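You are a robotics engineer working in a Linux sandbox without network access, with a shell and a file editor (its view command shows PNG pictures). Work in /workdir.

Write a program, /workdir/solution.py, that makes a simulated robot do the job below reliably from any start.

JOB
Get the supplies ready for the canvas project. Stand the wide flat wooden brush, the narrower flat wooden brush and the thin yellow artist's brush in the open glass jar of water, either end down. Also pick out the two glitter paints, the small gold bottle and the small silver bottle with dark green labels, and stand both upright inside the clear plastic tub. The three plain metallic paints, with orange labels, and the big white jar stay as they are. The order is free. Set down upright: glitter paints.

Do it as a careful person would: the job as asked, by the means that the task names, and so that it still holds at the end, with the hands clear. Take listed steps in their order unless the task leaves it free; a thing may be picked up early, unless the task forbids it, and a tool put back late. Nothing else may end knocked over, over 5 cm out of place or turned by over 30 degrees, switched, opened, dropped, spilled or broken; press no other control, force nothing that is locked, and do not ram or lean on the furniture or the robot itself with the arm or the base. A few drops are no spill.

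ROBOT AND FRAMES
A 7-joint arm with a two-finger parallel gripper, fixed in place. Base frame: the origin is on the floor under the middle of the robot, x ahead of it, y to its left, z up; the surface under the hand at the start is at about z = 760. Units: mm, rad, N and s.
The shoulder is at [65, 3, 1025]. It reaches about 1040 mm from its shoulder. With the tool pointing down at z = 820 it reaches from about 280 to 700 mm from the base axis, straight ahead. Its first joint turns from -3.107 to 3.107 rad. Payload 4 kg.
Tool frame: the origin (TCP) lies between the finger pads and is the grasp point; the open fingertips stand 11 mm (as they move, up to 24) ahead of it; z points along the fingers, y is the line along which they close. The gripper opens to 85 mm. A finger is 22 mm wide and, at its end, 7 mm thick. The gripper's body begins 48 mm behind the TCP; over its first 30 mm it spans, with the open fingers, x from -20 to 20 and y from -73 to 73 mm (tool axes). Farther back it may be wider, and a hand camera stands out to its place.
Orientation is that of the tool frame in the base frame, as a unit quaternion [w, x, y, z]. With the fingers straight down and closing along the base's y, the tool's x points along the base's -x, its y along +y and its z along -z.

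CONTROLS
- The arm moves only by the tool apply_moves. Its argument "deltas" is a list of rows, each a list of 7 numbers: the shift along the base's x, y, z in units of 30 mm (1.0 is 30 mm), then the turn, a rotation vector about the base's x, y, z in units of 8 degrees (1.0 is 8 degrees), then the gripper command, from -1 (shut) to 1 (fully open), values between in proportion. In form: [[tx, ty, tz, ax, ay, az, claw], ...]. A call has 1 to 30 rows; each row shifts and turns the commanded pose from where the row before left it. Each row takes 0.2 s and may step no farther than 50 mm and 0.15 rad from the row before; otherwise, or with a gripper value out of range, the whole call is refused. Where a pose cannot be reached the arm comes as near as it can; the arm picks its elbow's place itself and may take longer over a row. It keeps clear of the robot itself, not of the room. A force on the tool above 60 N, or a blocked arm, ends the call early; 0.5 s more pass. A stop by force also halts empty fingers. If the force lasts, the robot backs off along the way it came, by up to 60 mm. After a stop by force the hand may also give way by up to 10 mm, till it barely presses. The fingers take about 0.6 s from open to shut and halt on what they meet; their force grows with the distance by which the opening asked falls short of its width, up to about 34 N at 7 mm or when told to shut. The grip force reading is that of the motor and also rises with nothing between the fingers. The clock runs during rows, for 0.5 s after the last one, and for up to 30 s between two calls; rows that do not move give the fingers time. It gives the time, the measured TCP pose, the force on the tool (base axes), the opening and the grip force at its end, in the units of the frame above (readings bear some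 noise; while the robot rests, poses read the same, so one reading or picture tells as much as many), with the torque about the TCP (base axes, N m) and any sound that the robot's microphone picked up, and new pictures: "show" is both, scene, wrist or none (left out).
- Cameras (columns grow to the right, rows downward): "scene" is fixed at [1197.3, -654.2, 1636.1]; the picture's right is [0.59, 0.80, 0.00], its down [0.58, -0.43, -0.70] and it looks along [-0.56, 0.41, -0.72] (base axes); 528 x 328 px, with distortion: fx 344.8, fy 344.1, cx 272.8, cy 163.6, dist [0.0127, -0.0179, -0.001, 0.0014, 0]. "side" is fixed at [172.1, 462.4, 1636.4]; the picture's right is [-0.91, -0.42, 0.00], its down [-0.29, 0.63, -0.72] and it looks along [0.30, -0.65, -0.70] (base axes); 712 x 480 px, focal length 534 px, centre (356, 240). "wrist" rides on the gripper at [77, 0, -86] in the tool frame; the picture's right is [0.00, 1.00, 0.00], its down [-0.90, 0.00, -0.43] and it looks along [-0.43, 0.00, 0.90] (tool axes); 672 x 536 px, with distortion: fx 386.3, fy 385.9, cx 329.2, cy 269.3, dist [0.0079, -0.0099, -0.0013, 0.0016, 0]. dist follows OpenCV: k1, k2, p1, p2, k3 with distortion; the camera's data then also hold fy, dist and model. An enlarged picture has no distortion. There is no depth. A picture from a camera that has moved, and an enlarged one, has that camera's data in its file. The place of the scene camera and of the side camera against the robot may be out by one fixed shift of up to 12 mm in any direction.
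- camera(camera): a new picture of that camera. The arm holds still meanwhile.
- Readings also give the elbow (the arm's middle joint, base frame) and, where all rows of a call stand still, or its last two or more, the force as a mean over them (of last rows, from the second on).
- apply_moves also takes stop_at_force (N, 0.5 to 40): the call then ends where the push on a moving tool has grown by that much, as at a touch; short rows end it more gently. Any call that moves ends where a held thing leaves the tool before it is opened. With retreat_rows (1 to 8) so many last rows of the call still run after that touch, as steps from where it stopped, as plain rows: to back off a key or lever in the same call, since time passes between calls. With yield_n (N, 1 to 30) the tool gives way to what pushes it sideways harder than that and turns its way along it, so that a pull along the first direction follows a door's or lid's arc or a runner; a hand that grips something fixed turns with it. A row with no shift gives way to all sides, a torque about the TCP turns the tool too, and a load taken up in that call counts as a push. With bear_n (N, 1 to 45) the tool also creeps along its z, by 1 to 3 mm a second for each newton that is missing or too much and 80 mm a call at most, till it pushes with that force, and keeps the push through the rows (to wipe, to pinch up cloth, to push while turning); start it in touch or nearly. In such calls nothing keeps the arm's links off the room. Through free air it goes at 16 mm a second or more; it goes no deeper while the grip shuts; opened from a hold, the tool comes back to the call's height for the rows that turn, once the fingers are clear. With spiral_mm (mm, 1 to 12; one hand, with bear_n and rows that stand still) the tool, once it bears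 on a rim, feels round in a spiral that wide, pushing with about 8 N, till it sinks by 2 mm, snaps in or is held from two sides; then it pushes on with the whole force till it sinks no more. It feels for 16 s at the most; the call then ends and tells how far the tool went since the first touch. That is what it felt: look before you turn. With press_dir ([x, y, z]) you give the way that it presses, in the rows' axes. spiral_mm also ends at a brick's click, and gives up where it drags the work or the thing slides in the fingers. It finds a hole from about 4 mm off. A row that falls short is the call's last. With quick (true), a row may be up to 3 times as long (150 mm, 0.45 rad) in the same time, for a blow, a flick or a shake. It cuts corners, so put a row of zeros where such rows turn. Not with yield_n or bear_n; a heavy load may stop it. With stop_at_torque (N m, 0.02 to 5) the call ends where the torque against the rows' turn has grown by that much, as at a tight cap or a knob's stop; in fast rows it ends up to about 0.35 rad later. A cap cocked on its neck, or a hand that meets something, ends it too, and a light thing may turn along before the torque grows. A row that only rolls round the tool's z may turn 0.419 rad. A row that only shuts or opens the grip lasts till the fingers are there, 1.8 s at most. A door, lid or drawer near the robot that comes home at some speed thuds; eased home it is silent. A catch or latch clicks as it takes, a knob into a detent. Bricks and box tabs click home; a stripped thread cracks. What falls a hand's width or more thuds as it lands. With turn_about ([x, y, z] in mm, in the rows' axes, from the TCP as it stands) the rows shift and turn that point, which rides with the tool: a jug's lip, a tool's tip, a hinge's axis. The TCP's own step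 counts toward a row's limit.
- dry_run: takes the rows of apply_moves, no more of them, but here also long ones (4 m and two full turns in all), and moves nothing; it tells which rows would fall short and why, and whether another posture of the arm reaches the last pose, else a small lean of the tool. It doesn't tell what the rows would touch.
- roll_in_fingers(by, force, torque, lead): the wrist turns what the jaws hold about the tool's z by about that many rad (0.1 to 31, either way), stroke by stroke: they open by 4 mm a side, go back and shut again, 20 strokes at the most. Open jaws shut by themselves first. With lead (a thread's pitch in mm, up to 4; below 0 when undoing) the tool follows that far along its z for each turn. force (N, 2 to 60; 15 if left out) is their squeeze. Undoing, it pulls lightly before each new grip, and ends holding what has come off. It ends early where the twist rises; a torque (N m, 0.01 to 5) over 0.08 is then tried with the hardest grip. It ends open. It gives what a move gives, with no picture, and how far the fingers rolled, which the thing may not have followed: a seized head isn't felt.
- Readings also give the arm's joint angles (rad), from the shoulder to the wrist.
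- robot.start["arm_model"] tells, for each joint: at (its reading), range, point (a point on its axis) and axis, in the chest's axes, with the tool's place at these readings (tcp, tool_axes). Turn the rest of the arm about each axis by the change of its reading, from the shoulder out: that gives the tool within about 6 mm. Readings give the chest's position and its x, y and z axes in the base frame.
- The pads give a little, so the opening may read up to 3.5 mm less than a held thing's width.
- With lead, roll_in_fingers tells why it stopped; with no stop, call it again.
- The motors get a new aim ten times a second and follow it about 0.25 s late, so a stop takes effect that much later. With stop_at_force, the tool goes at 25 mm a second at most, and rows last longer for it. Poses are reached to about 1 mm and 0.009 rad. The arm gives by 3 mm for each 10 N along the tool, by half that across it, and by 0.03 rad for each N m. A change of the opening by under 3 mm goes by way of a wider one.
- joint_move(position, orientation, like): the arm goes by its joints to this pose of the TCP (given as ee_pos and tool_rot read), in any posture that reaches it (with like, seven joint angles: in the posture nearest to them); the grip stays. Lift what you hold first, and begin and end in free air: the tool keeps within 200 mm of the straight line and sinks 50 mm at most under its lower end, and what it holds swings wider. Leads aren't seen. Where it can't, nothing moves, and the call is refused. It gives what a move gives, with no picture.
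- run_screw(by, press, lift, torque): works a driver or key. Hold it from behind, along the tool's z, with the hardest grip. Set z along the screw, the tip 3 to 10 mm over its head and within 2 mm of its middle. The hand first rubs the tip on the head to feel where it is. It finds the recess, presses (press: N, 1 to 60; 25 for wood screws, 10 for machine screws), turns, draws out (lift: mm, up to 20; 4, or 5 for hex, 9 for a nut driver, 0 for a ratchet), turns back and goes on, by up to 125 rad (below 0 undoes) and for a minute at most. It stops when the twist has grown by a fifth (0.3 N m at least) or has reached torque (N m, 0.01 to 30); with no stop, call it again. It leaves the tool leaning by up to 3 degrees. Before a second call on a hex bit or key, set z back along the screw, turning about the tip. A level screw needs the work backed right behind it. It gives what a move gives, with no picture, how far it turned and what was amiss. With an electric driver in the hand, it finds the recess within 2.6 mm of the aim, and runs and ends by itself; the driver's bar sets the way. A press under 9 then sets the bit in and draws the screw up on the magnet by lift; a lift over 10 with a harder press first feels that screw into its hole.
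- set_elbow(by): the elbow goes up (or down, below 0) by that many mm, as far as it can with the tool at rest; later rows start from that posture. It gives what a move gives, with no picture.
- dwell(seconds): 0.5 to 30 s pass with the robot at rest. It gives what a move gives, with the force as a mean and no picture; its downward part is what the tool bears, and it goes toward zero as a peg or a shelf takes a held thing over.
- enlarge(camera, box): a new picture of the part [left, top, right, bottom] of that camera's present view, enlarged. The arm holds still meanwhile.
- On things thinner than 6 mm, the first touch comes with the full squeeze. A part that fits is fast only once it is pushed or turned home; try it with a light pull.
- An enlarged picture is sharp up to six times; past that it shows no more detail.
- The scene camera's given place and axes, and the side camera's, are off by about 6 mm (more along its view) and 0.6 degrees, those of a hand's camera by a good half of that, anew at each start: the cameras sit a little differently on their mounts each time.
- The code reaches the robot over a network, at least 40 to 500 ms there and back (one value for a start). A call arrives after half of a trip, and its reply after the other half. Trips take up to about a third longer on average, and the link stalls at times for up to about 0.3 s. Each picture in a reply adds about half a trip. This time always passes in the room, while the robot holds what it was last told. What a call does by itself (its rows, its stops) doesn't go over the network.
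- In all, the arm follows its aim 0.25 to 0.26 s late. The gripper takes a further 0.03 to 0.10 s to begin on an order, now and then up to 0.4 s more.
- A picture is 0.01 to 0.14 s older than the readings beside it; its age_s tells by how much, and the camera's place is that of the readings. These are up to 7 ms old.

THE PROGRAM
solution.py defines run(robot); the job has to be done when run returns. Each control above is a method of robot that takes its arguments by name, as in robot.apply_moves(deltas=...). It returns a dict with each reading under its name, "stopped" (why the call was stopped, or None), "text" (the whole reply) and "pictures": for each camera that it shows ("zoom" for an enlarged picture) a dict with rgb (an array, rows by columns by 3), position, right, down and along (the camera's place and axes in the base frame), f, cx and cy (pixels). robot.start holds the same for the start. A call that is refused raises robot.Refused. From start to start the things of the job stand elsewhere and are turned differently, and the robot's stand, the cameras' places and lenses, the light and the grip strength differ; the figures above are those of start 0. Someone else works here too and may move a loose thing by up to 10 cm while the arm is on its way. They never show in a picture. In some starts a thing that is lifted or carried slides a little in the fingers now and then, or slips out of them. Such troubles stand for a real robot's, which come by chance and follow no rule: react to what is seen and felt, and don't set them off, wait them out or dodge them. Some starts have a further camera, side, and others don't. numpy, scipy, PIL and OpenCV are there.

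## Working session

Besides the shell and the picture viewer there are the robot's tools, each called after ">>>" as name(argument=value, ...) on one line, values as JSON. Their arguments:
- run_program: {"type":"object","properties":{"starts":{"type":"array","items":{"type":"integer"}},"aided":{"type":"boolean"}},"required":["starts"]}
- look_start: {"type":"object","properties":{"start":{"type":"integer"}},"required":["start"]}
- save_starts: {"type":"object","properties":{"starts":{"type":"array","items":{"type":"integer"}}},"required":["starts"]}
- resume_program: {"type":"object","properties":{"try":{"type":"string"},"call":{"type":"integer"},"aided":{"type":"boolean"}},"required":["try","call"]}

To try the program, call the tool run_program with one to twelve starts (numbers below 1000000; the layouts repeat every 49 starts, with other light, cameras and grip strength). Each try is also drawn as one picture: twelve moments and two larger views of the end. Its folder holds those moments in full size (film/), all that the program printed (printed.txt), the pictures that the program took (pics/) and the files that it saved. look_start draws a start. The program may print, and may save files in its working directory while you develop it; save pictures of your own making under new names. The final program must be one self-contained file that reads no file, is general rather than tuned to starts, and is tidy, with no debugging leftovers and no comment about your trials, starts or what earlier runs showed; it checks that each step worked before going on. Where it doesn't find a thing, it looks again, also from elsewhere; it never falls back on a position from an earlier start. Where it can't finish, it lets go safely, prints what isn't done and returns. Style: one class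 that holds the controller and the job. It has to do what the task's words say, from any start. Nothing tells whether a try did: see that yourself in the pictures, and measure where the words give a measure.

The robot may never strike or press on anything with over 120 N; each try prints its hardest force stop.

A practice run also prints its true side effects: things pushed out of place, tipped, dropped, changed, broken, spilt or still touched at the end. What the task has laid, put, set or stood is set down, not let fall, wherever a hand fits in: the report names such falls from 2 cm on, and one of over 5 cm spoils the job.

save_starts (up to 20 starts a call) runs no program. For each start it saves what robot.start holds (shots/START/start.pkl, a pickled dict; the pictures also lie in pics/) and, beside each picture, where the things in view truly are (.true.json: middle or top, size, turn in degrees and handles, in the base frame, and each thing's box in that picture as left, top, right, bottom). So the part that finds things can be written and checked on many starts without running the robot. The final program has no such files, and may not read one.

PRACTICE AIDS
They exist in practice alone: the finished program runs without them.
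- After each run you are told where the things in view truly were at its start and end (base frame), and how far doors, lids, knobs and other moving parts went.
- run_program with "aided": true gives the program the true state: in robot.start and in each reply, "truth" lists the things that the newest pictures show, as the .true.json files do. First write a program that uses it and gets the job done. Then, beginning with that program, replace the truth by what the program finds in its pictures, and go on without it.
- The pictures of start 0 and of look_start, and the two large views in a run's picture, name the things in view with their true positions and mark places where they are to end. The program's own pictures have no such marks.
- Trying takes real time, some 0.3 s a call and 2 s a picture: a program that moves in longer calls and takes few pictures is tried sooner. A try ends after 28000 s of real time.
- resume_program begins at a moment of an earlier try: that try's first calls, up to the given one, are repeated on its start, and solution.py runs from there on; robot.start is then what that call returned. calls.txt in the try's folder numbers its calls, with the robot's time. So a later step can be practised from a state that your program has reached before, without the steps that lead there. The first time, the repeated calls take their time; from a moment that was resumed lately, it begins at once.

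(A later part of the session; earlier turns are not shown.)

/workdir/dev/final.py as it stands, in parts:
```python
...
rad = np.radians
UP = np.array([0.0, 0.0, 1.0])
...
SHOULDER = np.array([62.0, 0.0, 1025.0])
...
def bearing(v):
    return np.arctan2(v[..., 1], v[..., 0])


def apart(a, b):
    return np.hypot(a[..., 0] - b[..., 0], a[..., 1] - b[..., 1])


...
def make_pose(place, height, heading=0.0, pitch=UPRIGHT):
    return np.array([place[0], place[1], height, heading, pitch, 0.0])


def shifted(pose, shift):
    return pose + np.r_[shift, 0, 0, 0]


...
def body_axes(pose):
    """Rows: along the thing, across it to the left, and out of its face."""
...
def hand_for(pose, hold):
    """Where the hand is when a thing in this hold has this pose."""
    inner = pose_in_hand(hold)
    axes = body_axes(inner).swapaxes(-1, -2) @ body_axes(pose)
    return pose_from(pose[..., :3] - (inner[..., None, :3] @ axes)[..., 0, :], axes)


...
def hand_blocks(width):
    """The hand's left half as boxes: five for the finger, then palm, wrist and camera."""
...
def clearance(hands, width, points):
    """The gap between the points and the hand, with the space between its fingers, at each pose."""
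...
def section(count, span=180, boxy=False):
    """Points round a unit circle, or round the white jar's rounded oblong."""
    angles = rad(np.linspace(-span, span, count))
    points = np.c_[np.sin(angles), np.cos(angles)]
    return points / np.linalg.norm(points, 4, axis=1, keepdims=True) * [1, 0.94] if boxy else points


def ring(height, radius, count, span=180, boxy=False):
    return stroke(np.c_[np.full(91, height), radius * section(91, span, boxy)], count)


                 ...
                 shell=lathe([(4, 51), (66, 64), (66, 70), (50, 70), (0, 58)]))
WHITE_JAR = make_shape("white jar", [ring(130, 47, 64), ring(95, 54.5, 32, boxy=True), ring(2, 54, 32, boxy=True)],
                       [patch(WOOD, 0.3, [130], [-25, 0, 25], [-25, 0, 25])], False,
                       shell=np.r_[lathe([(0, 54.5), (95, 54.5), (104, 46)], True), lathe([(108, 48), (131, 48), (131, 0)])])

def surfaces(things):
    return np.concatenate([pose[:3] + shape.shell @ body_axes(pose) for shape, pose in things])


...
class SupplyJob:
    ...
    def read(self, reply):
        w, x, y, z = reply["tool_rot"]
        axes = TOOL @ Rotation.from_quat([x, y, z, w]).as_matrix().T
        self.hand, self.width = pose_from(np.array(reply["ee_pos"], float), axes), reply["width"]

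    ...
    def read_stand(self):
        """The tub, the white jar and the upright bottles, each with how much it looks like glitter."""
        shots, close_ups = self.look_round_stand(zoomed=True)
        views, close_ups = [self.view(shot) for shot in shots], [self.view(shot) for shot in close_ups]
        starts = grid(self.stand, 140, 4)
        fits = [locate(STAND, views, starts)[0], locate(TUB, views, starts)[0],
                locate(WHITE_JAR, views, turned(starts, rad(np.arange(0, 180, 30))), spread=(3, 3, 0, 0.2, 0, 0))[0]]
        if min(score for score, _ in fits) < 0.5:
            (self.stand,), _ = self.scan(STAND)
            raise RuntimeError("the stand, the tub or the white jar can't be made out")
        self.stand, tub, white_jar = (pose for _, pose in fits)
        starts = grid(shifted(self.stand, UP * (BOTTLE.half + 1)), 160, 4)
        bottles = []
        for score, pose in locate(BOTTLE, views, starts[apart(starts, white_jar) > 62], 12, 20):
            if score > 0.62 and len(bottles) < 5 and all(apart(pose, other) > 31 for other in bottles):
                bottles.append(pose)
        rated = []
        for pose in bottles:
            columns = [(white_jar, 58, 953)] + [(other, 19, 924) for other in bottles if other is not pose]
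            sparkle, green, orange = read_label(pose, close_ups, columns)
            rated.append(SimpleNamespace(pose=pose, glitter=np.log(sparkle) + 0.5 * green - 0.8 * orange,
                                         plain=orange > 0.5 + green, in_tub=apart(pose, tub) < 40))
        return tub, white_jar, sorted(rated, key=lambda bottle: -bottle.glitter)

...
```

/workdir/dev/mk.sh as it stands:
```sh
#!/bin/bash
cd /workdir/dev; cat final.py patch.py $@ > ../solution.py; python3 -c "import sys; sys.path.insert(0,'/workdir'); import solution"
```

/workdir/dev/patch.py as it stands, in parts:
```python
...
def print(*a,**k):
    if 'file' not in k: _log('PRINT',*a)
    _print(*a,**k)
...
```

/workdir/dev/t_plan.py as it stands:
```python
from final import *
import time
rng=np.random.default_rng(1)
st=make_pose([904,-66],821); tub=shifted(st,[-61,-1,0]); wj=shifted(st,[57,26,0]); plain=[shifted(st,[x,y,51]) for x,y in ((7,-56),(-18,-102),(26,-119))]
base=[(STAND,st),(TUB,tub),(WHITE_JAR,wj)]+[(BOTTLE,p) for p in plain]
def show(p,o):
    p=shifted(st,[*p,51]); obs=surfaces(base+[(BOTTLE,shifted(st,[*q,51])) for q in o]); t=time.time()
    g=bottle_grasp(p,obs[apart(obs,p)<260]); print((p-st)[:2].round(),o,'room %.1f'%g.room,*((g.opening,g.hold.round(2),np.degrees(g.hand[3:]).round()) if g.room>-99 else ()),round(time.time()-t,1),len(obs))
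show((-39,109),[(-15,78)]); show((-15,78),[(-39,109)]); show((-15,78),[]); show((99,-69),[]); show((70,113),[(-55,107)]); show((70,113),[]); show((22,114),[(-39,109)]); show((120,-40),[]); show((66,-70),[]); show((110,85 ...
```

```bash
cd /workdir/dev; python3 - <<'E'
s=open('final.py').read()
s=s.replace("round the white jar's rounded oblong","round a square with rounded corners").replace(" * [1, 0.94] if boxy"," if boxy")
s=s.replace("ring(95, 54.5, 32, boxy=True), ring(2, 54, 32, boxy=True)","ring(95, 53, 32, boxy=True), ring(2, 52, 32, boxy=True)").replace("[(0, 54.5), (95, 54.5), (104, 46)]","[(0, 53.5), (95, 53.5), (104, 46)]").replace("rad(np.arange(0, 180, 30))","rad([0, 30, 60])")
open('final.py','w').write(s)
E
cat > t_plan2.py <<'E'
exec(open('t_plan.py').read().split('def show')[0])
obs=surfaces(base)
for p in ((99,-69),(66,-70),(70,-110),(120,-40),(110,85),(70,113)):
    pose=shifted(st,[*p,51]); o=obs[(apart(obs,pose)<260)&(obs[:,2]>860)]; print(p)
    for lean in (15,20,25,30,35,40,45,50):
        out=[]
        for ahead in (13,19):
          for op in (38,34):
            T=rad(np.arange(-50,51,2.5)); P=np.array([make_pose(pose,pose[2],bearing(pose)+t) for t in T]); H=hand_for(P,np.tile([42,rad(lean),ahead],(len(T),1)))
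            span=lambda H:np.linalg.norm(H[:,:3]+309.5*body_axes(H)[:,2]-SHOULDER,axis=1)
            ok=span(H)<728
            if not ok.any(): continue
            c=clearance(H[ok],op,o); i=c.argmax(); h=H[ok][i]; x,y,z=body_axes(h)@(o-h[:3]).T
            D=np.array([np.max([b[0,0]-x,x-b[0,1],abs(y)-b[1,1],b[2,0]-z,z-b[2,1]],0) for b in hand_blocks(op)]); bi,pi=np.unravel_index(D.argmin(),D.shape)
            out.append('%5.1f t%3.0f sp%.0f/%.0f b%d %s'%(c[i],np.degrees(T[ok][i]),span(h[None])[0],span(shifted(h,UP*115)[None])[0],bi,(o[pi]-st[:3]*[1,1,0]).round().astype(int)))
        if out: print('  ',lean,' | '.join(out))
E
python3 t_plan2.py; grep -n "plan\|bgripped\|blifted\|bdown" ../runs/012_start1051/log.txt | cut -c1-170
```

```text
(99, -69)
   15 -13.6 t -7 sp643/648 b6 [ -7 -52 922] | -13.6 t -7 sp643/648 b6 [ -7 -52 922] | -12.4 t -5 sp635/641 b4 [ 42 -20 931] | -12.4 t -5 sp635/641 b4 [ 42 -20 931]
   20 -12.2 t 12 sp659/669 b6 [  -8 -102  922] | -12.2 t 12 sp659/669 b6 [  -8 -102  922] | -10.8 t 30 sp702/712 b6 [  -6 -109  922] | -10.8 t 30 sp702/712 b6 [  -6 -109  922]
   25  -3.5 t 22 sp692/705 b6 [ -4 -98 922] |  -3.5 t 22 sp692/705 b6 [ -4 -98 922] |  -3.4 t 30 sp711/725 b6 [  -4 -102  922] |  -3.4 t 30 sp711/725 b6 [  -4 -102  922]
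   30   1.1 t 30 sp726/743 b6 [  16 -129  922] |   1.1 t 30 sp726/743 b6 [  16 -129  922] |   2.7 t 30 sp722/740 b4 [ 42 -20 948] |   3.7 t 30 sp722/740 b4 [ 42 -20 948]
   35  -3.1 t 25 sp725/746 b4 [ 47 -21 948] |  -2.1 t 25 sp725/746 b4 [ 47 -21 944] |  -1.8 t 25 sp721/743 b4 [ 47 -21 952] |  -2.1 t 25 sp721/743 b4 [ 47 -21 952]
   40  -8.5 t 18 sp726/750 b4 [ 52 -22 952] |  -8.5 t 18 sp726/750 b4 [ 52 -22 952] |  -6.5 t 20 sp727/752 b4 [ 47 -21 952] |  -5.5 t 20 sp727/752 b4 [ 47 -21 952]
(66, -70)
   15 -10.4 t -2 sp608/613 b3 [ 30 -20 923] | -10.4 t -2 sp608/613 b2 [ 21 -60 918] | -13.0 t 40 sp708/713 b2 [  33 -107  922] | -13.0 t 20 sp631/637 b2 [ 17 -66 922]
   20 -10.2 t 42 sp727/736 b2 [  38 -112  922] | -10.0 t 42 sp727/736 b2 [  38 -112  922] | -10.2 t 42 sp724/733 b2 [  38 -112  922] | -10.2 t 42 sp724/733 b2 [  38 -112  922]
   25  -6.6 t  5 sp628/643 b2 [ 21 -56 922] |  -6.6 t  5 sp628/643 b2 [ 21 -56 922] |  -6.4 t  2 sp622/637 b2 [ 21 -56 922] |  -6.4 t  2 sp622/637 b2 [ 21 -56 922]
   30  -4.4 t 10 sp648/666 b2 [  26 -105  922] |  -3.9 t 10 sp648/666 b3 [  35 -115  922] |  -4.1 t 40 sp728/745 b2 [ 14 -68 922] |  -3.4 t 10 sp643/662 b2 [ 21 -56 922]
   35  -3.3 t 25 sp693/715 b2 [ 21 -52 922] |  -2.9 t 22 sp687/709 b2 [  36 -109  922] |  -1.5 t 12 sp663/686 b2 [  30 -105  922] |  -1.5 t 18 sp672/695 b2 [  33 -107  922]
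   40  -0.2 t 25 sp710/734 b2 [ 21 -52 922] |  -0.2 t 25 sp710/734 b2 [ 21 -52 922] |   0.5 t 28 sp713/738 b2 [ 21 -60 922] |   1.0 t 15 sp686/712 b2 [  30 -110  922]
   45   0.7 t 22 sp723/751 b4 [ 29 -13 952] |   1.2 t 22 sp723/751 b4 [ 29 -13 952] |   2.9 t 22 sp720/748 b2 [  38 -112  922] |   2.7 t 25 sp726/754 b2 [ 21 -52 922]
   50  -7.7 t  7 sp726/756 b4 [ 33 -16 952] |  -8.0 t  7 sp726/756 b4 [ 33 -16 952] |  -1.7 t 12 sp728/758 b3 [ 47 -21 948] |  -1.5 t 12 sp728/758 b4 [ 29 -13 952]
(70, -110)
   15 -10.9 t-30 sp675/680 b3 [  19 -112  922] | -10.8 t-28 sp666/672 b3 [  22 -110  922] |  -9.1 t-25 sp653/659 b3 [  19 -107  922] |  -9.2 t-25 sp653/659 b3 [  12 -119  922]
   20 -10.6 t-32 sp690/699 b4 [ 52 -22 939] |  -8.8 t-30 sp681/690 b4 [ 47 -21 939] |  -8.6 t-25 sp660/670 b2 [  19 -107  922] |  -8.9 t-25 sp660/670 b2 [  19 -107  922]
   25  -8.9 t-32 sp698/712 b4 [ 52 -22 944] |  -8.7 t-30 sp689/703 b2 [  22 -105  922] |  -7.1 t-22 sp662/677 b2 [  19 -107  922] |  -7.2 t-22 sp662/677 b2 [  22 -105  922]
   30  -6.8 t-28 sp693/711 b2 [  22 -110  922] |  -6.8 t-28 sp693/711 b2 [  22 -110  922] |  -4.6 t 20 sp672/691 b2 [  29 -114  922] |  -4.8 t 22 sp679/697 b2 [  29 -114  922]
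   35  -4.5 t 12 sp678/700 b2 [  33 -112  922] |  -4.5 t 10 sp675/697 b2 [  33 -126  922] |  -2.3 t -5 sp665/688 b2 [  22 -133  922] |  -2.4 t 22 sp694/716 b2 [  31 -122  922]
   40  -2.2 t  0 sp689/714 b2 [  32 -119  922] |  -2.2 t  0 sp689/714 b2 [  32 -119  922] |   0.3 t  0 sp685/711 b2 [  30 -110  922] |   0.3 t  0 sp685/711 b2 [  30 -110  922]
   45  -0.2 t -2 sp711/738 b2 [  36 -109  922] |  -0.4 t 15 sp722/749 b2 [  36 -109  922] |   2.8 t 20 sp726/754 b2 [  32 -119  922] |   2.8 t 20 sp726/754 b2 [  32 -119  922]
(120, -40)
   15 -19.6 t -2 sp657/662 b6 [  3 -42 922] | -19.6 t -2 sp657/662 b6 [  3 -42 922] | -18.7 t 30 sp713/718 b6 [  3 -70 922] | -18.7 t 30 sp713/718 b6 [  3 -70 922]
   20 -12.6 t 28 sp714/723 b4 [ 37 -18 939] | -12.5 t 28 sp714/723 b4 [ 37 -18 939] | -12.6 t 22 sp694/704 b4 [ 42 -20 939] | -12.5 t 28 sp710/719 b4 [ 37 -18 939]
   25 -12.7 t 25 sp715/728 b4 [ 47 -21 944] | -12.7 t 25 sp715/728 b4 [ 47 -21 944] | -12.2 t 20 sp697/711 b4 [ 42 -20 948] | -12.2 t 20 sp697/711 b4 [ 42 -20 948]
   30 -12.5 t 22 sp721/738 b4 [ 62 -22 944] | -12.5 t 22 sp721/738 b4 [ 62 -22 944] | -12.8 t 20 sp710/728 b4 [ 47 -21 952] | -12.8 t 20 sp710/728 b4 [ 47 -21 952]
   35 -12.7 t  7 sp711/732 b5 [ 52 -13 952] | -12.7 t  7 sp711/732 b5 [ 52 -13 952] | -12.8 t 20 sp726/747 b4 [ 57 -14 952] | -12.4 t 10 sp709/731 b4 [ 61   3 952]
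   40 -12.9 t  2 sp728/752 b4 [ 76 -14 952] | -12.9 t -2 sp727/751 b4 [ 83  17 952] | -12.5 t  7 sp726/751 b2 [ 81 -16 944] | -11.5 t  7 sp726/751 b3 [ 85 -13 944]
(110, 85)
   15 -10.9 t-35 sp720/725 b3 [ 52  73 923] | -11.1 t-35 sp720/725 b3 [ 57  73 923] |  -8.6 t-38 sp727/732 b0 [ 95  76 913] |  -7.9 t-38 sp727/732 b3 [ 52  76 920]
   20 -11.4 t-35 sp725/734 b4 [ 37  70 931] | -10.5 t-35 sp725/734 b4 [ 37  70 931] | -11.3 t-35 sp722/731 b3 [ 52  74 931] |  -9.3 t-35 sp722/731 b3 [ 52  74 931]
   25 -12.5 t-30 sp715/728 b3 [ 62  74 931] | -12.5 t-18 sp680/694 b3 [ 67  73 931] | -12.0 t-28 sp702/716 b4 [ 33  68 944] | -11.1 t-32 sp720/733 b3 [ 52  74 935]
   30 -12.3 t-25 sp711/728 b4 [ 47  73 944] | -12.3 t-25 sp711/728 b4 [ 47  73 944] | -12.0 t-30 sp722/740 b4 [ 33  68 948] | -12.1 t-30 sp722/740 b4 [ 42  72 944]
   35 -12.9 t-25 sp725/746 b4 [ 52  74 948] | -12.9 t-25 sp725/746 b4 [ 52  74 948] | -12.8 t-25 sp722/743 b4 [ 43  67 952] | -12.8 t-25 sp722/743 b4 [ 43  67 952]
   40 -12.9 t -2 sp712/736 b2 [ 77  70 939] | -12.7 t -5 sp713/737 b2 [ 77  70 944] | -12.6 t-20 sp728/752 b2 [ 67  73 948] | -12.0 t-20 sp728/752 b3 [ 67  73 944]
(70, 113)
   15   6.1 t-38 sp694/699 b0 [ 62  79 905] |   7.4 t-40 sp705/710 b0 [ 67  79 917] |   9.1 t-45 sp726/731 b0 [ 57  79 917] |  10.1 t-42 sp714/719 b0 [ 57  80 905]
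   20   5.8 t-38 sp698/708 b0 [ 67  79 917] |   6.9 t-42 sp720/729 b0 [ 62  79 909] |   8.5 t-40 sp706/716 b0 [ 57  80 909] |  10.1 t-42 sp718/727 b0 [ 57  80 909]
   25   5.5 t-40 sp716/729 b0 [ 62  79 909] |   6.9 t-42 sp726/739 b0 [ 62  79 909] |   8.5 t-40 sp713/726 b0 [ 57  80 909] |   9.5 t-42 sp724/737 b0 [ 62  79 917]
   30   5.2 t-40 sp724/741 b0 [ 67  79 917] |   6.0 t-35 sp705/723 b0 [ 67  79 913] |   7.7 t-40 sp722/739 b0 [ 62  79 917] |   8.6 t-35 sp702/720 b0 [ 67  79 917]
   35   4.5 t-32 sp709/730 b0 [ 72  78 917] |   5.3 t-38 sp726/747 b0 [ 67  79 913] |   6.9 t-38 sp723/745 b0 [ 62  79 917] |   8.1 t-38 sp723/745 b0 [ 62  79 913]
   40   3.8 t-30 sp717/741 b3 [ 37  70 944] |   5.0 t-32 sp724/748 b0 [ 72  78 917] |   5.8 t-32 sp721/746 b0 [ 67  79 917] |   6.8 t-32 sp721/746 b3 [ 33  68 948]
   45  -0.8 t-25 sp723/750 b3 [ 37  70 944] |   0.8 t-25 sp723/750 b3 [ 42  72 944] |   2.8 t-28 sp726/754 b3 [ 37  70 948] |   2.8 t-28 sp726/754 b3 [ 37  70 948]
   50  -7.5 t-12 sp725/755 b3 [ 42  72 944] |  -7.4 t-12 sp725/755 b4 [ 29  65 952] |  -3.9 t-15 sp725/756 b3 [ 37  70 948] |  -4.2 t-15 sp725/756 b3 [ 42  72 948]
119:plan 3.6051217316339716 0 35
127:   TRUE bgripped0 silver glitter paint bottle [926.0, 47.0, 867.0] 80.0 0 [821.0, 913.0] in tool [-35.7  -0.2  38.8] 
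129:   TRUE blifted0 silver glitter paint bottle [928.0, 45.0, 867.0] 83.0 0 [821.0, 913.0] in tool [-102.3    3.9   88. ] 
134:plan 0.3399735037350169 0 35
142:   TRUE bgripped0 silver glitter paint bottle [928.0, 45.0, 867.0] 82.0 0 [821.0, 913.0] in tool [-36.2   0.2  38. ] 
144:   TRUE blifted0 silver glitter paint bottle [930.0, 30.0, 867.0] 83.0 0 [821.0, 913.0] in tool [-126.8   16.9  102.7] 
149:plan -6.907794713302536 -40 30
157:   TRUE bgripped0 silver glitter paint bottle [930.0, 29.0, 867.0] 83.0 1 [821.0, 913.0] in tool [-51.9  -0.9  43.4] 
159:   TRUE blifted0 silver glitter paint bottle [991.0, 40.0, 843.0] 101.0 84 [819.0, 866.0] in tool [-168.5  -44.8  156.7] 
164:plan 14.771200415831046 0 60
172:   TRUE bgripped1 gold glitter paint bottle [865.0, 43.0, 867.0] -93.0 0 [821.0, 913.0] in tool [-21.    0.4  50.4] 
174:   TRUE blifted1 gold glitter paint bottle [866.0, 44.0, 949.0] -93.0 0 [903.0, 995.0] in tool [-21.4  -0.5  50.1] 
180:   TRUE bdown1 gold glitter paint bottle [822.0, -66.0, 871.0] -100.0 0 [825.0, 917.0] in tool [-20.7   0.6  50.3] 
```

```bash
cd /workdir; ls; ls dev; cat dev/mk.sh; cat dev/patch.py; wc -l dev/final.py
```

```text
dev
pics
runs
shots
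solution.py
start0
a.png
b.png
base.py
base4.py
cal.pkl
common.py
drift.py
exp3.py
exp4.py
exp5.py
final.py
mk.sh
patch.py
sh.py
sv.py
t_bot.py
t_br.py
t_brush.py
t_cal.py
t_cap.py
t_cap2.py
t_cls.py
t_cue.py
t_hand.py
t_jar.py
t_jar2.py
t_plan.py
t_plan2.py
t_round.py
t_rz.py
t_wj.py
vision.py
vision_old.py
vt.py
vt2.py
vt3.py
#!/bin/bash
cd /workdir/dev; cat final.py patch.py $@ > ../solution.py; python3 -c "import sys; sys.path.insert(0,'/workdir'); import solution" 


# ---- dev only
import pickle, time, traceback
_shots=[]; _t0=time.time()
def _log(*a):
    with open('log.txt','a') as f: print(*a,file=f)
def _p(p): return '%s %s'%(np.round(p[:3],1),np.round(np.degrees(p[3:])).astype(int))
def _wrap(name,after=None,before=None):
    orig=getattr(SupplyJob,name)
    def f(self,*a,**k):
        if before: before(self,*a,**k)
        r=orig(self,*a,**k)
        if after: after(self,r,*a,**k)
        return r
    setattr(SupplyJob,name,f)
def _rd(self,r,reply): self._last=reply
_wrap('read',_rd)
def _mv(self,r,targets,step=None,**k):
    t=targets[-1] if isinstance(targets,list) else targets; L=self._last
    _log('   mv' if step else '   jm',_p(t),'err',np.round((self.hand-t)[:3],1),'q',np.round(L['joint angles'],1),'w',L['width'],'g',L['grip_force'],'t',L['clock'],k or '',(r or '')[:50])
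_wrap('move',_mv); _wrap('swing',_mv)
_wrap('can_go',lambda self,r,*a: r or _log('   DRY FAIL',_p(a[-1])))
def _sn(self,r,*a):
    c=dict(r); c['png']=cv2.imencode('.png',c.pop('rgb'))[1]; c['mount']=self.mount; c['white']=self.white; _shots.append(c); _log('   shot',len(_shots)-1)
_wrap('snap',_sn); _wrap('zoom',_sn)
_wrap('survey',lambda s,r:_log('SURVEY',_p(s.stand),_p(s.jar),s.mount.round(1),s.white))
_wrap('search',lambda s,r,sh,pl:_log('SEARCH',pl[:2].round(),{k:_p(v[1]) for k,v in r.items()}))
_wrap('refit_hold',lambda s,r,v:_log('HOLD',s.held.hold[0].round(1),np.degrees(s.held.hold[1]).round(),s.held.hold[2].round(1)))
_wrap('read_stand',lambda s,r:_log('STAND tub',r[0][:2].round(1),'wj',r[1][:2].round(1),*['\n     %s gl %.2f plain %s in %s'%(b.pose[:2].round(1),b.glitter,b.plain,b.in_tub) for b in r[2]]))
_wrap('pick',None,lambda s,sh,p,g,a:_log('PICK',sh.name,_p(p),'room %.1f'%g.room,'open',g.opening,'hold',g.hold.round(2),'hand',_p(g.hand)))
for _n in ('drag_aside','put_in_jar','put_in_tub','set_aside','get_clear','release'): _wrap(_n,None,lambda s,*a,_n=_n:_log(_n.upper(),'real %.0f'%(time.time()-_t0)))
_locate,_lying,_label,_print=locate,locate_lying,read_label,print
def locate(shape,views,starts,*a,**k):
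    r=_locate(shape,views,starts,*a,**k)
    if len(a)<4 or a[0]<5: _log('  locate',shape.name,_p(r[0][1]),[round(float(s),2) for s,_ in r])
    return r
def locate_lying(shape,*a):
    r=_lying(shape,*a); _log('  lying',shape.name,*['%.2f %s;'%(s,_p(p)) for s,p in r[:2]]); return r
def read_label(*a):
    r=_label(*a); _log('  label',a[0][:2].round(),np.round(r,3)); return r
def print(*a,**k):
    if 'file' not in k: _log('PRINT',*a)
    _print(*a,**k)
def run(robot):
    try: SupplyJob(robot).run()
    except Exception: _log(traceback.format_exc()); raise
    finally: pickle.dump(_shots,open('shots.pkl','wb')); _log('END real %.0f'%(time.time()-_t0))
996 dev/final.py
```

```bash
cd /workdir; sed -n 1,420p dev/final.py
```

```text
"""Stand three brushes in the water jar and the two glitter paints in the clear tub.

Things are found by fitting their outlines and colours to pictures of the hand camera.
Lengths are in mm, angles in rad.
"""
import itertools
from types import SimpleNamespace

import cv2
import numpy as np
from scipy.optimize import least_squares
from scipy.spatial.transform import Rotation

rad = np.radians
UP = np.array([0.0, 0.0, 1.0])
UPRIGHT = -np.pi / 2
TABLE, STAND_FLOOR, TUB_FLOOR, JAR_FLOOR = 760.0, 821.0, 825.0, 765.0
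CRUISE = 1080.0
SHOULDER = np.array([62.0, 0.0, 1025.0])
TOOL = np.diag([1.0, -1.0, -1.0])
LENS, LENS_TILT = np.array([77.0, 0.0, 86.0]), rad(25.4)
SEEN, WOOD, BRISTLE, ORANGE, BLACK, PALE = range(6)


# ---------------------------------------------------------------- geometry
# A pose is [x, y, z, heading, pitch, bank]; a positive pitch points down.
# A thing points from its foot to its top. The hand points from its fingers to its camera's
# side, so its fingers point straight down at pitch 0.

def unit(v):
    return v / np.linalg.norm(v, axis=-1, keepdims=True)


def level(heading):
    return np.stack([np.cos(heading), np.sin(heading), np.zeros_like(heading)], -1)


def bearing(v):
    return np.arctan2(v[..., 1], v[..., 0])


def apart(a, b):
    return np.hypot(a[..., 0] - b[..., 0], a[..., 1] - b[..., 1])


def combinations(*ranges):
    return np.array(list(itertools.product(*ranges)), float)


def make_pose(place, height, heading=0.0, pitch=UPRIGHT):
    return np.array([place[0], place[1], height, heading, pitch, 0.0])


def shifted(pose, shift):
    return pose + np.r_[shift, 0, 0, 0]


def raised(pose, height):
    return shifted(pose, UP * max(0, height - pose[2]))


def is_upright(pose):
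    return pose[4] < rad(-70)


def body_axes(pose):
    """Rows: along the thing, across it to the left, and out of its face."""
    heading, pitch, bank = pose[..., 3], pose[..., 4, None], pose[..., 5, None]
    along = level(heading) * np.cos(pitch) - UP * np.sin(pitch)
    left = level(heading + np.pi / 2)
    left = left * np.cos(bank) + np.cross(along, left) * np.sin(bank)
    return np.stack([along, left, np.cross(along, left)], -2)


def pose_from(place, axes):
    angles = [bearing(axes[..., 0, :]), -np.arcsin(np.clip(axes[..., 0, 2], -1, 1)),
              np.arctan2(axes[..., 1, 2], axes[..., 2, 2])]
    return np.concatenate([place, np.stack(angles, -1)], -1)


def grid(centre, reach, step):
    """Copies of a pose all over a level disc."""
    line = np.arange(-(reach // step), reach // step + 1) * step
    offsets = combinations(line, line, [0], [0], [0], [0])
    return centre + offsets[np.hypot(offsets[:, 0], offsets[:, 1]) <= reach]


def turned(poses, headings):
    return (poses[:, None] + headings[:, None] * np.eye(6)[3]).reshape(-1, 6)


# ---------------------------------------------------------------- arm and hand
# A hold is [how far above its middle a thing is gripped, how far the fingers lean to its top,
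# how far its axis lies ahead of the tool's origin].

def pose_in_hand(hold):
    offset, lean, ahead = np.moveaxis(hold, -1, 0)
    zero = np.zeros_like(lean)
    return np.stack([-offset * np.cos(lean), zero, -offset * np.sin(lean) - ahead, zero, -lean, zero], -1)


def hand_for(pose, hold):
    """Where the hand is when a thing in this hold has this pose."""
    inner = pose_in_hand(hold)
    axes = body_axes(inner).swapaxes(-1, -2) @ body_axes(pose)
    return pose_from(pose[..., :3] - (inner[..., None, :3] @ axes)[..., 0, :], axes)


def wrist_turn(hand):
    """The hand's heading against its bearing, within the span that the wrist can sweep."""
    return (hand[3] - bearing(hand) + rad(205)) % (2 * np.pi) - rad(205)


def ease(hands):
    """Above 0 where the elbow and the wrist stay clear of their ends."""
    upper_arm, forearm, wrist_to_tool = 421, 314, 309.5
    face = body_axes(hands)[..., 2, :]
    wrist = hands[..., :3] + wrist_to_tool * face - SHOULDER
    span, line = np.linalg.norm(wrist, axis=-1), unit(wrist)
    rise = np.arccos(np.clip((upper_arm ** 2 + span ** 2 - forearm ** 2) / (2 * upper_arm * span), -1, 1))
    elbow = upper_arm * (np.cos(rise)[..., None] * line + np.sin(rise)[..., None] * unit(UP - line * line[..., 2:]))
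    bend = np.arccos(np.clip((unit(elbow - wrist) * face).sum(-1), -1, 1))
    return np.min([1.88 - bend, (715 - span) / 100, (span - 300) / 150], 0)


def finger_tip(width):
    return np.interp(width, [0, 20, 40, 60, 85], [24, 23.5, 22, 18.5, 11])


def hand_blocks(width):
    """The hand's left half as boxes: five for the finger, then palm, wrist and camera."""
    tip, y = finger_tip(width), width / 2
    return np.array([[(-11, 11), (y, y + 7), (-tip, 38 - tip)],
                     [(-7, 7), (y + 7, y + 13), (12 - tip, 38 - tip)],
                     [(-19, 19), (y + 4, y + 19), (38 - tip, 66 - tip)],
                     [(-13, 13), (y + 19, y + 34), (37 - tip, 66 - tip)],
                     [(-13, 13), (y + 30, y / 2 + 55), (52 - tip, 75)],
                     [(-20, 20), (0, 45), (48, 78)],
                     [(-42, 42), (0, 42), (78, 310)],
                     [(0, 92), (0, 46), (84, 150)]], np.float32)


def clearance(hands, width, points):
    """The gap between the points and the hand, with the space between its fingers, at each pose."""
    blocks = hand_blocks(width)
    points = points[points[:, 2] > hands[:, 2].min() - 60].astype(np.float32)
    gaps = []
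    for hand in hands.astype(np.float32):
        x, y, z = body_axes(hand).astype(np.float32) @ (points - hand[:3]).T
        gaps.append(min(np.max([back - x, x - front, abs(y) - side, low - z, z - high], 0).min(initial=50)
                        for (back, front), (_, side), (low, high) in blocks))
    return np.array(gaps)


def lowest_point(hands, width):
    corners = np.concatenate([combinations(x, [-y[1], y[1]], z) for x, y, z in hand_blocks(width)])
    return hands[:, 2] + (body_axes(hands)[..., 2] @ corners.T).min(1)


# ---------------------------------------------------------------- shapes
# A shape holds edge points with their tangents, spots with weights on the colour cues, and a shell
# of points. A profile lists (place along it, half width). A round shape turns its face to the camera.

def stroke(corners, count):
    corners = np.array(corners, float)
    run = np.r_[0, np.cumsum(np.linalg.norm(np.diff(corners, axis=0), axis=1))]

    def trace(distances):
        return np.column_stack([np.interp(distances, run, column) for column in corners.T])

    at = (np.arange(count) + 0.5) / count * run[-1]
    return trace(at), trace(at + 0.5) - trace(at - 0.5)


def section(count, span=180, boxy=False):
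    """Points round a unit circle, or round a square with rounded corners."""
    angles = rad(np.linspace(-span, span, count))
    points = np.c_[np.sin(angles), np.cos(angles)]
    return points / np.linalg.norm(points, 4, axis=1, keepdims=True) if boxy else points


def ring(height, radius, count, span=180, boxy=False):
    return stroke(np.c_[np.full(91, height), radius * section(91, span, boxy)], count)


def lathe(profile, boxy=False, depth=np.inf):
    """Points all over a turned body, some 5 mm apart; depth flattens it."""
    length = np.linalg.norm(np.diff(profile, axis=0), axis=1).sum()
    points = [(along, *(width * point)) for along, width in stroke(profile, int(length / 4))[0]
              for point in section(4 * int(2 + width / 3.5) + 1, boxy=boxy)[1:]]
    return np.clip(points, [-np.inf, -np.inf, -depth], [np.inf, np.inf, depth])


def flanks(profile, count, height=0):
    return [stroke([(s, side * w, height) for s, w in profile], count) for side in (1, -1)]


def patch(cue, weight, *ranges):
    spots = combinations(*ranges)
    return spots, np.tile(np.eye(6)[cue] * weight / len(spots), (len(spots), 1))


def make_shape(name, strokes, patches=(), is_round=True, **facts):
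    edges, tangents = map(np.concatenate, zip(*strokes))
    spots, weights = map(np.concatenate, zip(*patches or [patch(SEEN, 0, [0], [0], [0])]))
    return SimpleNamespace(name=name, edges=edges, tangents=tangents, spots=spots, weights=weights,
                           is_round=is_round, **facts)


BRUSH_RESTS = [(767, 0), (786, 13), (804, 26), (800, -26), (828, 0)]


def flat_brush(name, head, seat):
    """A wooden brush whose head is 2 * head wide; its foot is to stand seat mm off the jar's middle."""
    handle = [(97, 0), (96.5, 2.5), (95, 5.5), (91, 8.2), (84, 9.8), (64, 10.8), (44, 10.3), (24, 8.8),
              (4, 7.8), (-6, 8.8), (-14, 5.5 + 0.31 * head), (-24, head - 0.6), (-32, head - 0.4)]
    tuft = [(-32, head), (-63, head), (-97, head + 0.7)]
    bands = [stroke([(s, -head, 3), (s, head, 3)], 8) for s in (-32, -63)]
    across = np.linspace(-head + 3, head - 3, 4)
    patches = [patch(WOOD, 0.4, np.linspace(-20, 80, 9), [-5, 5], [3]),
               patch(WOOD, -0.25, [-41, -54], across, [3]),
               patch(BRISTLE, 0.35, [-71, -87], across, [3]),
               patch(BRISTLE, -0.2, [-71, -87], [-head - 4, head + 4], [0]),
               patch(WOOD, -0.15, [0, 20, 40], [-13.5, 13.5], [0])]
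    return make_shape(name, flanks(handle, 30, 2) + flanks(tuft, 14, 2) + bands, patches, False,
                      shell=lathe(handle + tuft, depth=3), half=97, rests=BRUSH_RESTS, step=4.5, seat=seat,
                      marks=[(0, WOOD), (-80, BRISTLE), (65, WOOD)], grip=21, openings=(32, 28))


def artist_brush():
    handle, tuft = [(90, 1.6), (50, 3.0), (0, 3.9), (-44, 3.9)], [(-47, 3.6), (-90, 4.0)]
    strokes = flanks(handle, 24) + flanks(tuft, 6) + [stroke([(-44, -3, 2), (-44, 3, 2)], 3)]
    patches = [patch(ORANGE, 0.8, np.linspace(-41, 85, 22), [0], [1.5]),
               patch(ORANGE, -0.3, np.linspace(-35, 75, 8), [-7, 7], [0]),
               patch(ORANGE, -0.9, [-60, -54, -48, 93, 97, 102], [0], [0])]
    return make_shape("yellow brush", strokes, patches, shell=lathe(handle + tuft), half=90,
                      rests=BRUSH_RESTS, step=2.5, seat=24, marks=[(0, ORANGE), (50, ORANGE)], grip=6, openings=(22, 15))


BRUSHES = [flat_brush("wide brush", 22.8, 12), flat_brush("narrow brush", 16.0, 20), artist_brush()]
BOTTLE = make_shape("glitter paint",
                    [ring(50, 13.7, 20), ring(29, 13.5, 6, 60), ring(-50, 17, 6, 60)]
                    + flanks([(31, 14), (48, 14)], 3) + flanks([(-45, 17.5), (20, 17.5)], 8),
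                    [patch(BLACK, 0.6, [34, 39, 44], [-6, 0, 6], [13]),
                     patch(BLACK, -0.6, [6, 13, 20], [-7, 0, 7], [16.5])],
                    shell=lathe([(-50, 17.5), (22, 17.5), (29, 14), (50, 14), (50, 0)]), half=50, step=5,
                    rests=[(778, 0), (838, 0), (850, -15), (860, -35)], marks=[(0, PALE), (40, BLACK), (-35, PALE)])
CAP = make_shape("cap", [ring(50, 13.7, 24), ring(29, 13.7, 8, 70), ring(18, 17.5, 8, 80)],
                 [patch(BLACK, 0.5, [35, 40, 45], [-6, 0, 6], [13]), patch(BLACK, 0.3, [50], [-10, 10], [-5, 5]),
                  patch(BLACK, -0.4, [10, 18], [-7, 0, 7], [16.5])])
STAND = make_shape("stand", [ring(4, 173.5, 72), ring(6, 154, 24)], shell=lathe([(6, 158), (7, 174), (-60, 174)]))
JAR = make_shape("water jar", [ring(113, 39, 32), ring(90, 43, 24), ring(57, 42.5, 20), ring(10, 44.5, 20)],
                 shell=lathe([(0, 45), (115, 45), (195, 80)]))
TUB = make_shape("tub", [ring(65, 69.5, 32), ring(65, 64.5, 32), ring(53, 61, 24), ring(6, 54, 16), ring(2, 49, 16)],
                 shell=lathe([(4, 51), (66, 64), (66, 70), (50, 70), (0, 58)]))
WHITE_JAR = make_shape("white jar", [ring(130, 47, 64), ring(95, 53, 32, boxy=True), ring(2, 52, 32, boxy=True)],
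                       [patch(WOOD, 0.3, [130], [-25, 0, 25], [-25, 0, 25])], False,
                       shell=np.r_[lathe([(0, 53.5), (95, 53.5), (104, 46)], True), lathe([(108, 48), (131, 48), (131, 0)])])


def surfaces(things):
    return np.concatenate([pose[:3] + shape.shell @ body_axes(pose) for shape, pose in things])


# ---------------------------------------------------------------- pictures

def camera_axes(picture):
    return np.array([picture["right"], picture["down"], picture["along"]], float)


def lens_matrix(picture):
    return np.array([[picture["f"], 0, picture["cx"]], [0, picture.get("fy", picture["f"]), picture["cy"]], [0, 0, 1]])


def distortion(picture):
    return np.array(picture.get("dist", np.zeros(5)), float)


def mounted(shot, mount):
    """The camera's place and axes for a picture, corrected by the error of its mount."""
    hand = body_axes(shot["hand"])
    turn = Rotation.from_rotvec(mount[3:] @ hand / 500).as_matrix()
    return shot["position"] + mount[:3] @ hand, camera_axes(shot) @ turn.T


def fit_mount(shots):
    """The error of the camera's mount that makes the rays to common features meet."""
    features = []
    for shot in shots:
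        grey = cv2.cvtColor(shot["rgb"], cv2.COLOR_RGB2GRAY)
        beside_fingers = np.full_like(grey, 255)
        beside_fingers[320:, :230] = beside_fingers[320:, 430:] = 0
        keys, looks = cv2.SIFT_create(1500, contrastThreshold=0.02).detectAndCompute(grey, beside_fingers)
        if len(keys) > 10:
            rays = cv2.undistortPoints(np.array([[k.pt] for k in keys]), lens_matrix(shot), distortion(shot))
            features.append((shot, unit(np.c_[rays[:, 0], np.ones(len(keys))]), looks))
    pairs = []
    for (one, rays, looks), (two, other_rays, other_looks) in itertools.combinations(features, 2):
        sure = [a for a, b in cv2.BFMatcher().knnMatch(looks, other_looks, 2) if a.distance < 0.7 * b.distance]
        pairs.append((one, rays[[m.queryIdx for m in sure]], two, other_rays[[m.trainIdx for m in sure]]))

    def misses(mount):
        pixels = [0.15 * mount]
        for one, rays, two, other_rays in pairs:
            (eye, axes), (other_eye, other_axes) = mounted(one, mount), mounted(two, mount)
            a, b, base = rays @ axes, other_rays @ other_axes, other_eye - eye
            spread = np.hypot(np.linalg.norm(np.cross(a, base), axis=1), np.linalg.norm(np.cross(b, base), axis=1))
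            pixels.append(np.cross(a, b) @ base / (spread + 1e-6) * one["f"])
        return np.concatenate(pixels)

    mount = np.zeros(6)
    for scale in (3, 1, 0.4):
        mount = least_squares(misses, mount, loss="cauchy", f_scale=scale).x
    return mount


def cloth_white(rgb):
    pixels = rgb.reshape(-1, 3).astype(np.float32)
    grey = pixels.mean(1)
    cloth = (grey > 0.7 * np.percentile(grey, 97)) & (pixels.max(1) < 253) & (np.ptp(pixels, axis=1) < 0.3 * grey)
    return np.median(pixels[cloth] if cloth.any() else pixels, 0)


def project(view, points):
    seen = (points - view.eye) @ view.matrix.T
    return seen[..., :2] / np.maximum(seen[..., 2:], 1)


def sample(image, pixels):
    flat = pixels.reshape(-1, 2).astype(np.float32)
    sheet = np.pad(flat, ((0, 1024 - len(flat) % 1024), (0, 0))).reshape(-1, 1024, 2)
    values = cv2.remap(image, sheet, None, cv2.INTER_LINEAR)
    return values.reshape(-1, image.shape[2])[:len(flat)].reshape(*pixels.shape[:-1], image.shape[2])


def ramp(value, low, high):
    return np.clip((value - low) / (high - low), 0, 1)


def colour_cues(colour):
    """Maps from 0 to 1 of how much each pixel looks like each material."""
    red, green, blue = cv2.GaussianBlur(colour, None, 1.0).transpose(2, 0, 1)
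    warmth = np.log((green + 0.05) / (blue + 0.05))
    orange = ramp(warmth, 0.45, 0.75) * ramp(red, 0.15, 0.3)
    lit = ramp(red, 0.15, 0.3) * (1 - orange)
    pale = ramp(np.max([red, green, blue], 0), 0.2, 0.32)
    return np.dstack([np.ones_like(red), ramp(warmth, 0.015, 0.055) * lit, ramp(warmth, 0.12, 0.2) * lit,
                      orange, 1 - pale, pale])


def make_view(shot, mount, white):
    """A picture made ready for fitting: undistorted, with the fingers left out."""
    rgb = cv2.undistort(shot["rgb"], lens_matrix(shot), distortion(shot)).astype(np.float32)
    eye, axes = mounted(shot, mount)
    view = SimpleNamespace(rgb=rgb, colour=rgb / white, eye=eye, matrix=lens_matrix(shot) @ axes,
                           focal=shot["f"], edge_maps={})
    seen = np.pad(np.ones(np.subtract(rgb.shape[:2], 6), np.uint8), 3)
    for block, side in itertools.product(hand_blocks(shot["width"])[:6], (1, -1)):
        corners = shot["hand"][:3] + combinations(*block) * [1, side, 1] @ body_axes(shot["hand"])
        hull = cv2.convexHull(np.int32(project(view, corners).round()))
        cv2.fillConvexPoly(seen, hull, 0)
        cv2.polylines(seen, [hull], True, 0, 5)
    view.cues = (colour_cues(view.colour) * seen[..., None]).astype(np.float32)
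    return view


def edge_map(view, blur):
    """Each pixel's edge direction as a double angle, nearly independent of contrast."""
    blur = 0.8 * 1.5 ** max(0, round(np.log(blur / 0.8) / np.log(1.5)))
    if blur not in view.edge_maps:
        smooth = cv2.GaussianBlur(view.rgb, None, blur)
        slope = (cv2.Sobel(smooth, -1, 1, 0) + 1j * cv2.Sobel(smooth, -1, 0, 1)) * np.float32(blur / 8)
        power = (abs(slope) ** 2).mean(2) + 2.5
        edges = (slope ** 2).mean(2) / np.sqrt(power * cv2.GaussianBlur(power, None, 3 * blur))
        view.edge_maps[blur] = np.dstack([edges.real, edges.imag, np.ones_like(power)]) * view.cues[..., :1]
    return view.edge_maps[blur]


def match(shape, poses, views, blur=0.8):
    """How well the views show the shape at each pose; blur is the tolerance in mm."""
    flat = poses.reshape(-1, 6).astype(np.float32)
    if len(flat) > 4000:
        parts = np.array_split(flat, len(flat) // 2000)
        return np.concatenate([match(shape, part, views, blur) for part in parts]).reshape(poses.shape[:-1])
    axes, origin = body_axes(flat).astype(np.float32), flat[:, None, :3]
    edge = shown = colour = spotted = 0
    for view in views:
        if shape.is_round:
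            left = unit(np.cross(view.eye - flat[:, :3], axes[:, 0]) + 1e-6)
            axes = np.stack([axes[:, 0], left, np.cross(axes[:, 0], left)], 1)
        points = origin + shape.edges @ axes
        pixels = project(view, points)
        way = project(view, points + shape.tangents @ axes) - pixels
        way = way[..., 0] + 1j * way[..., 1]
        way = way ** 2 / (abs(way) ** 2 + 1e-9)
        scale = view.focal / np.median(np.linalg.norm(points[:, 0] - view.eye, axis=1))
        found = sample(edge_map(view, blur * scale), pixels)
        edge = edge - (found[..., 0] * way.real + found[..., 1] * way.imag).mean(1)
        shown = shown + found[..., 2].mean(1)
        cues = sample(view.cues, project(view, origin + shape.spots @ axes))
        colour = colour + (cues * shape.weights).sum((1, 2))
        spotted = spotted + cues[..., SEEN].mean(1)
    return (edge / np.maximum(shown, 0.7) + colour / np.maximum(spotted, 0.7)).reshape(poses.shape[:-1])


def distinct(a, b, spacing):
    return apart(a, b) > spacing or np.cos(a[3] - b[3]) < 0.9


def climb(shape, views, poses, spread, rounds, blur):
    """Move each pose to the nearest best match. Gives (score, pose) pairs, the best first."""
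    rng = np.random.default_rng(0)
    for shrink in np.geomspace(1, 0.08, rounds):
        steps = rng.normal(size=(12 * np.count_nonzero(spread), 6)) * spread * shrink
        steps[0] = 0
        trials = poses[:, None] + steps
        scores = match(shape, trials, views, max(0.7, blur * shrink))
        poses = trials[np.arange(len(poses)), scores.argmax(1)]
    return sorted(zip(scores.max(1), poses), key=lambda pair: -pair[0])
```

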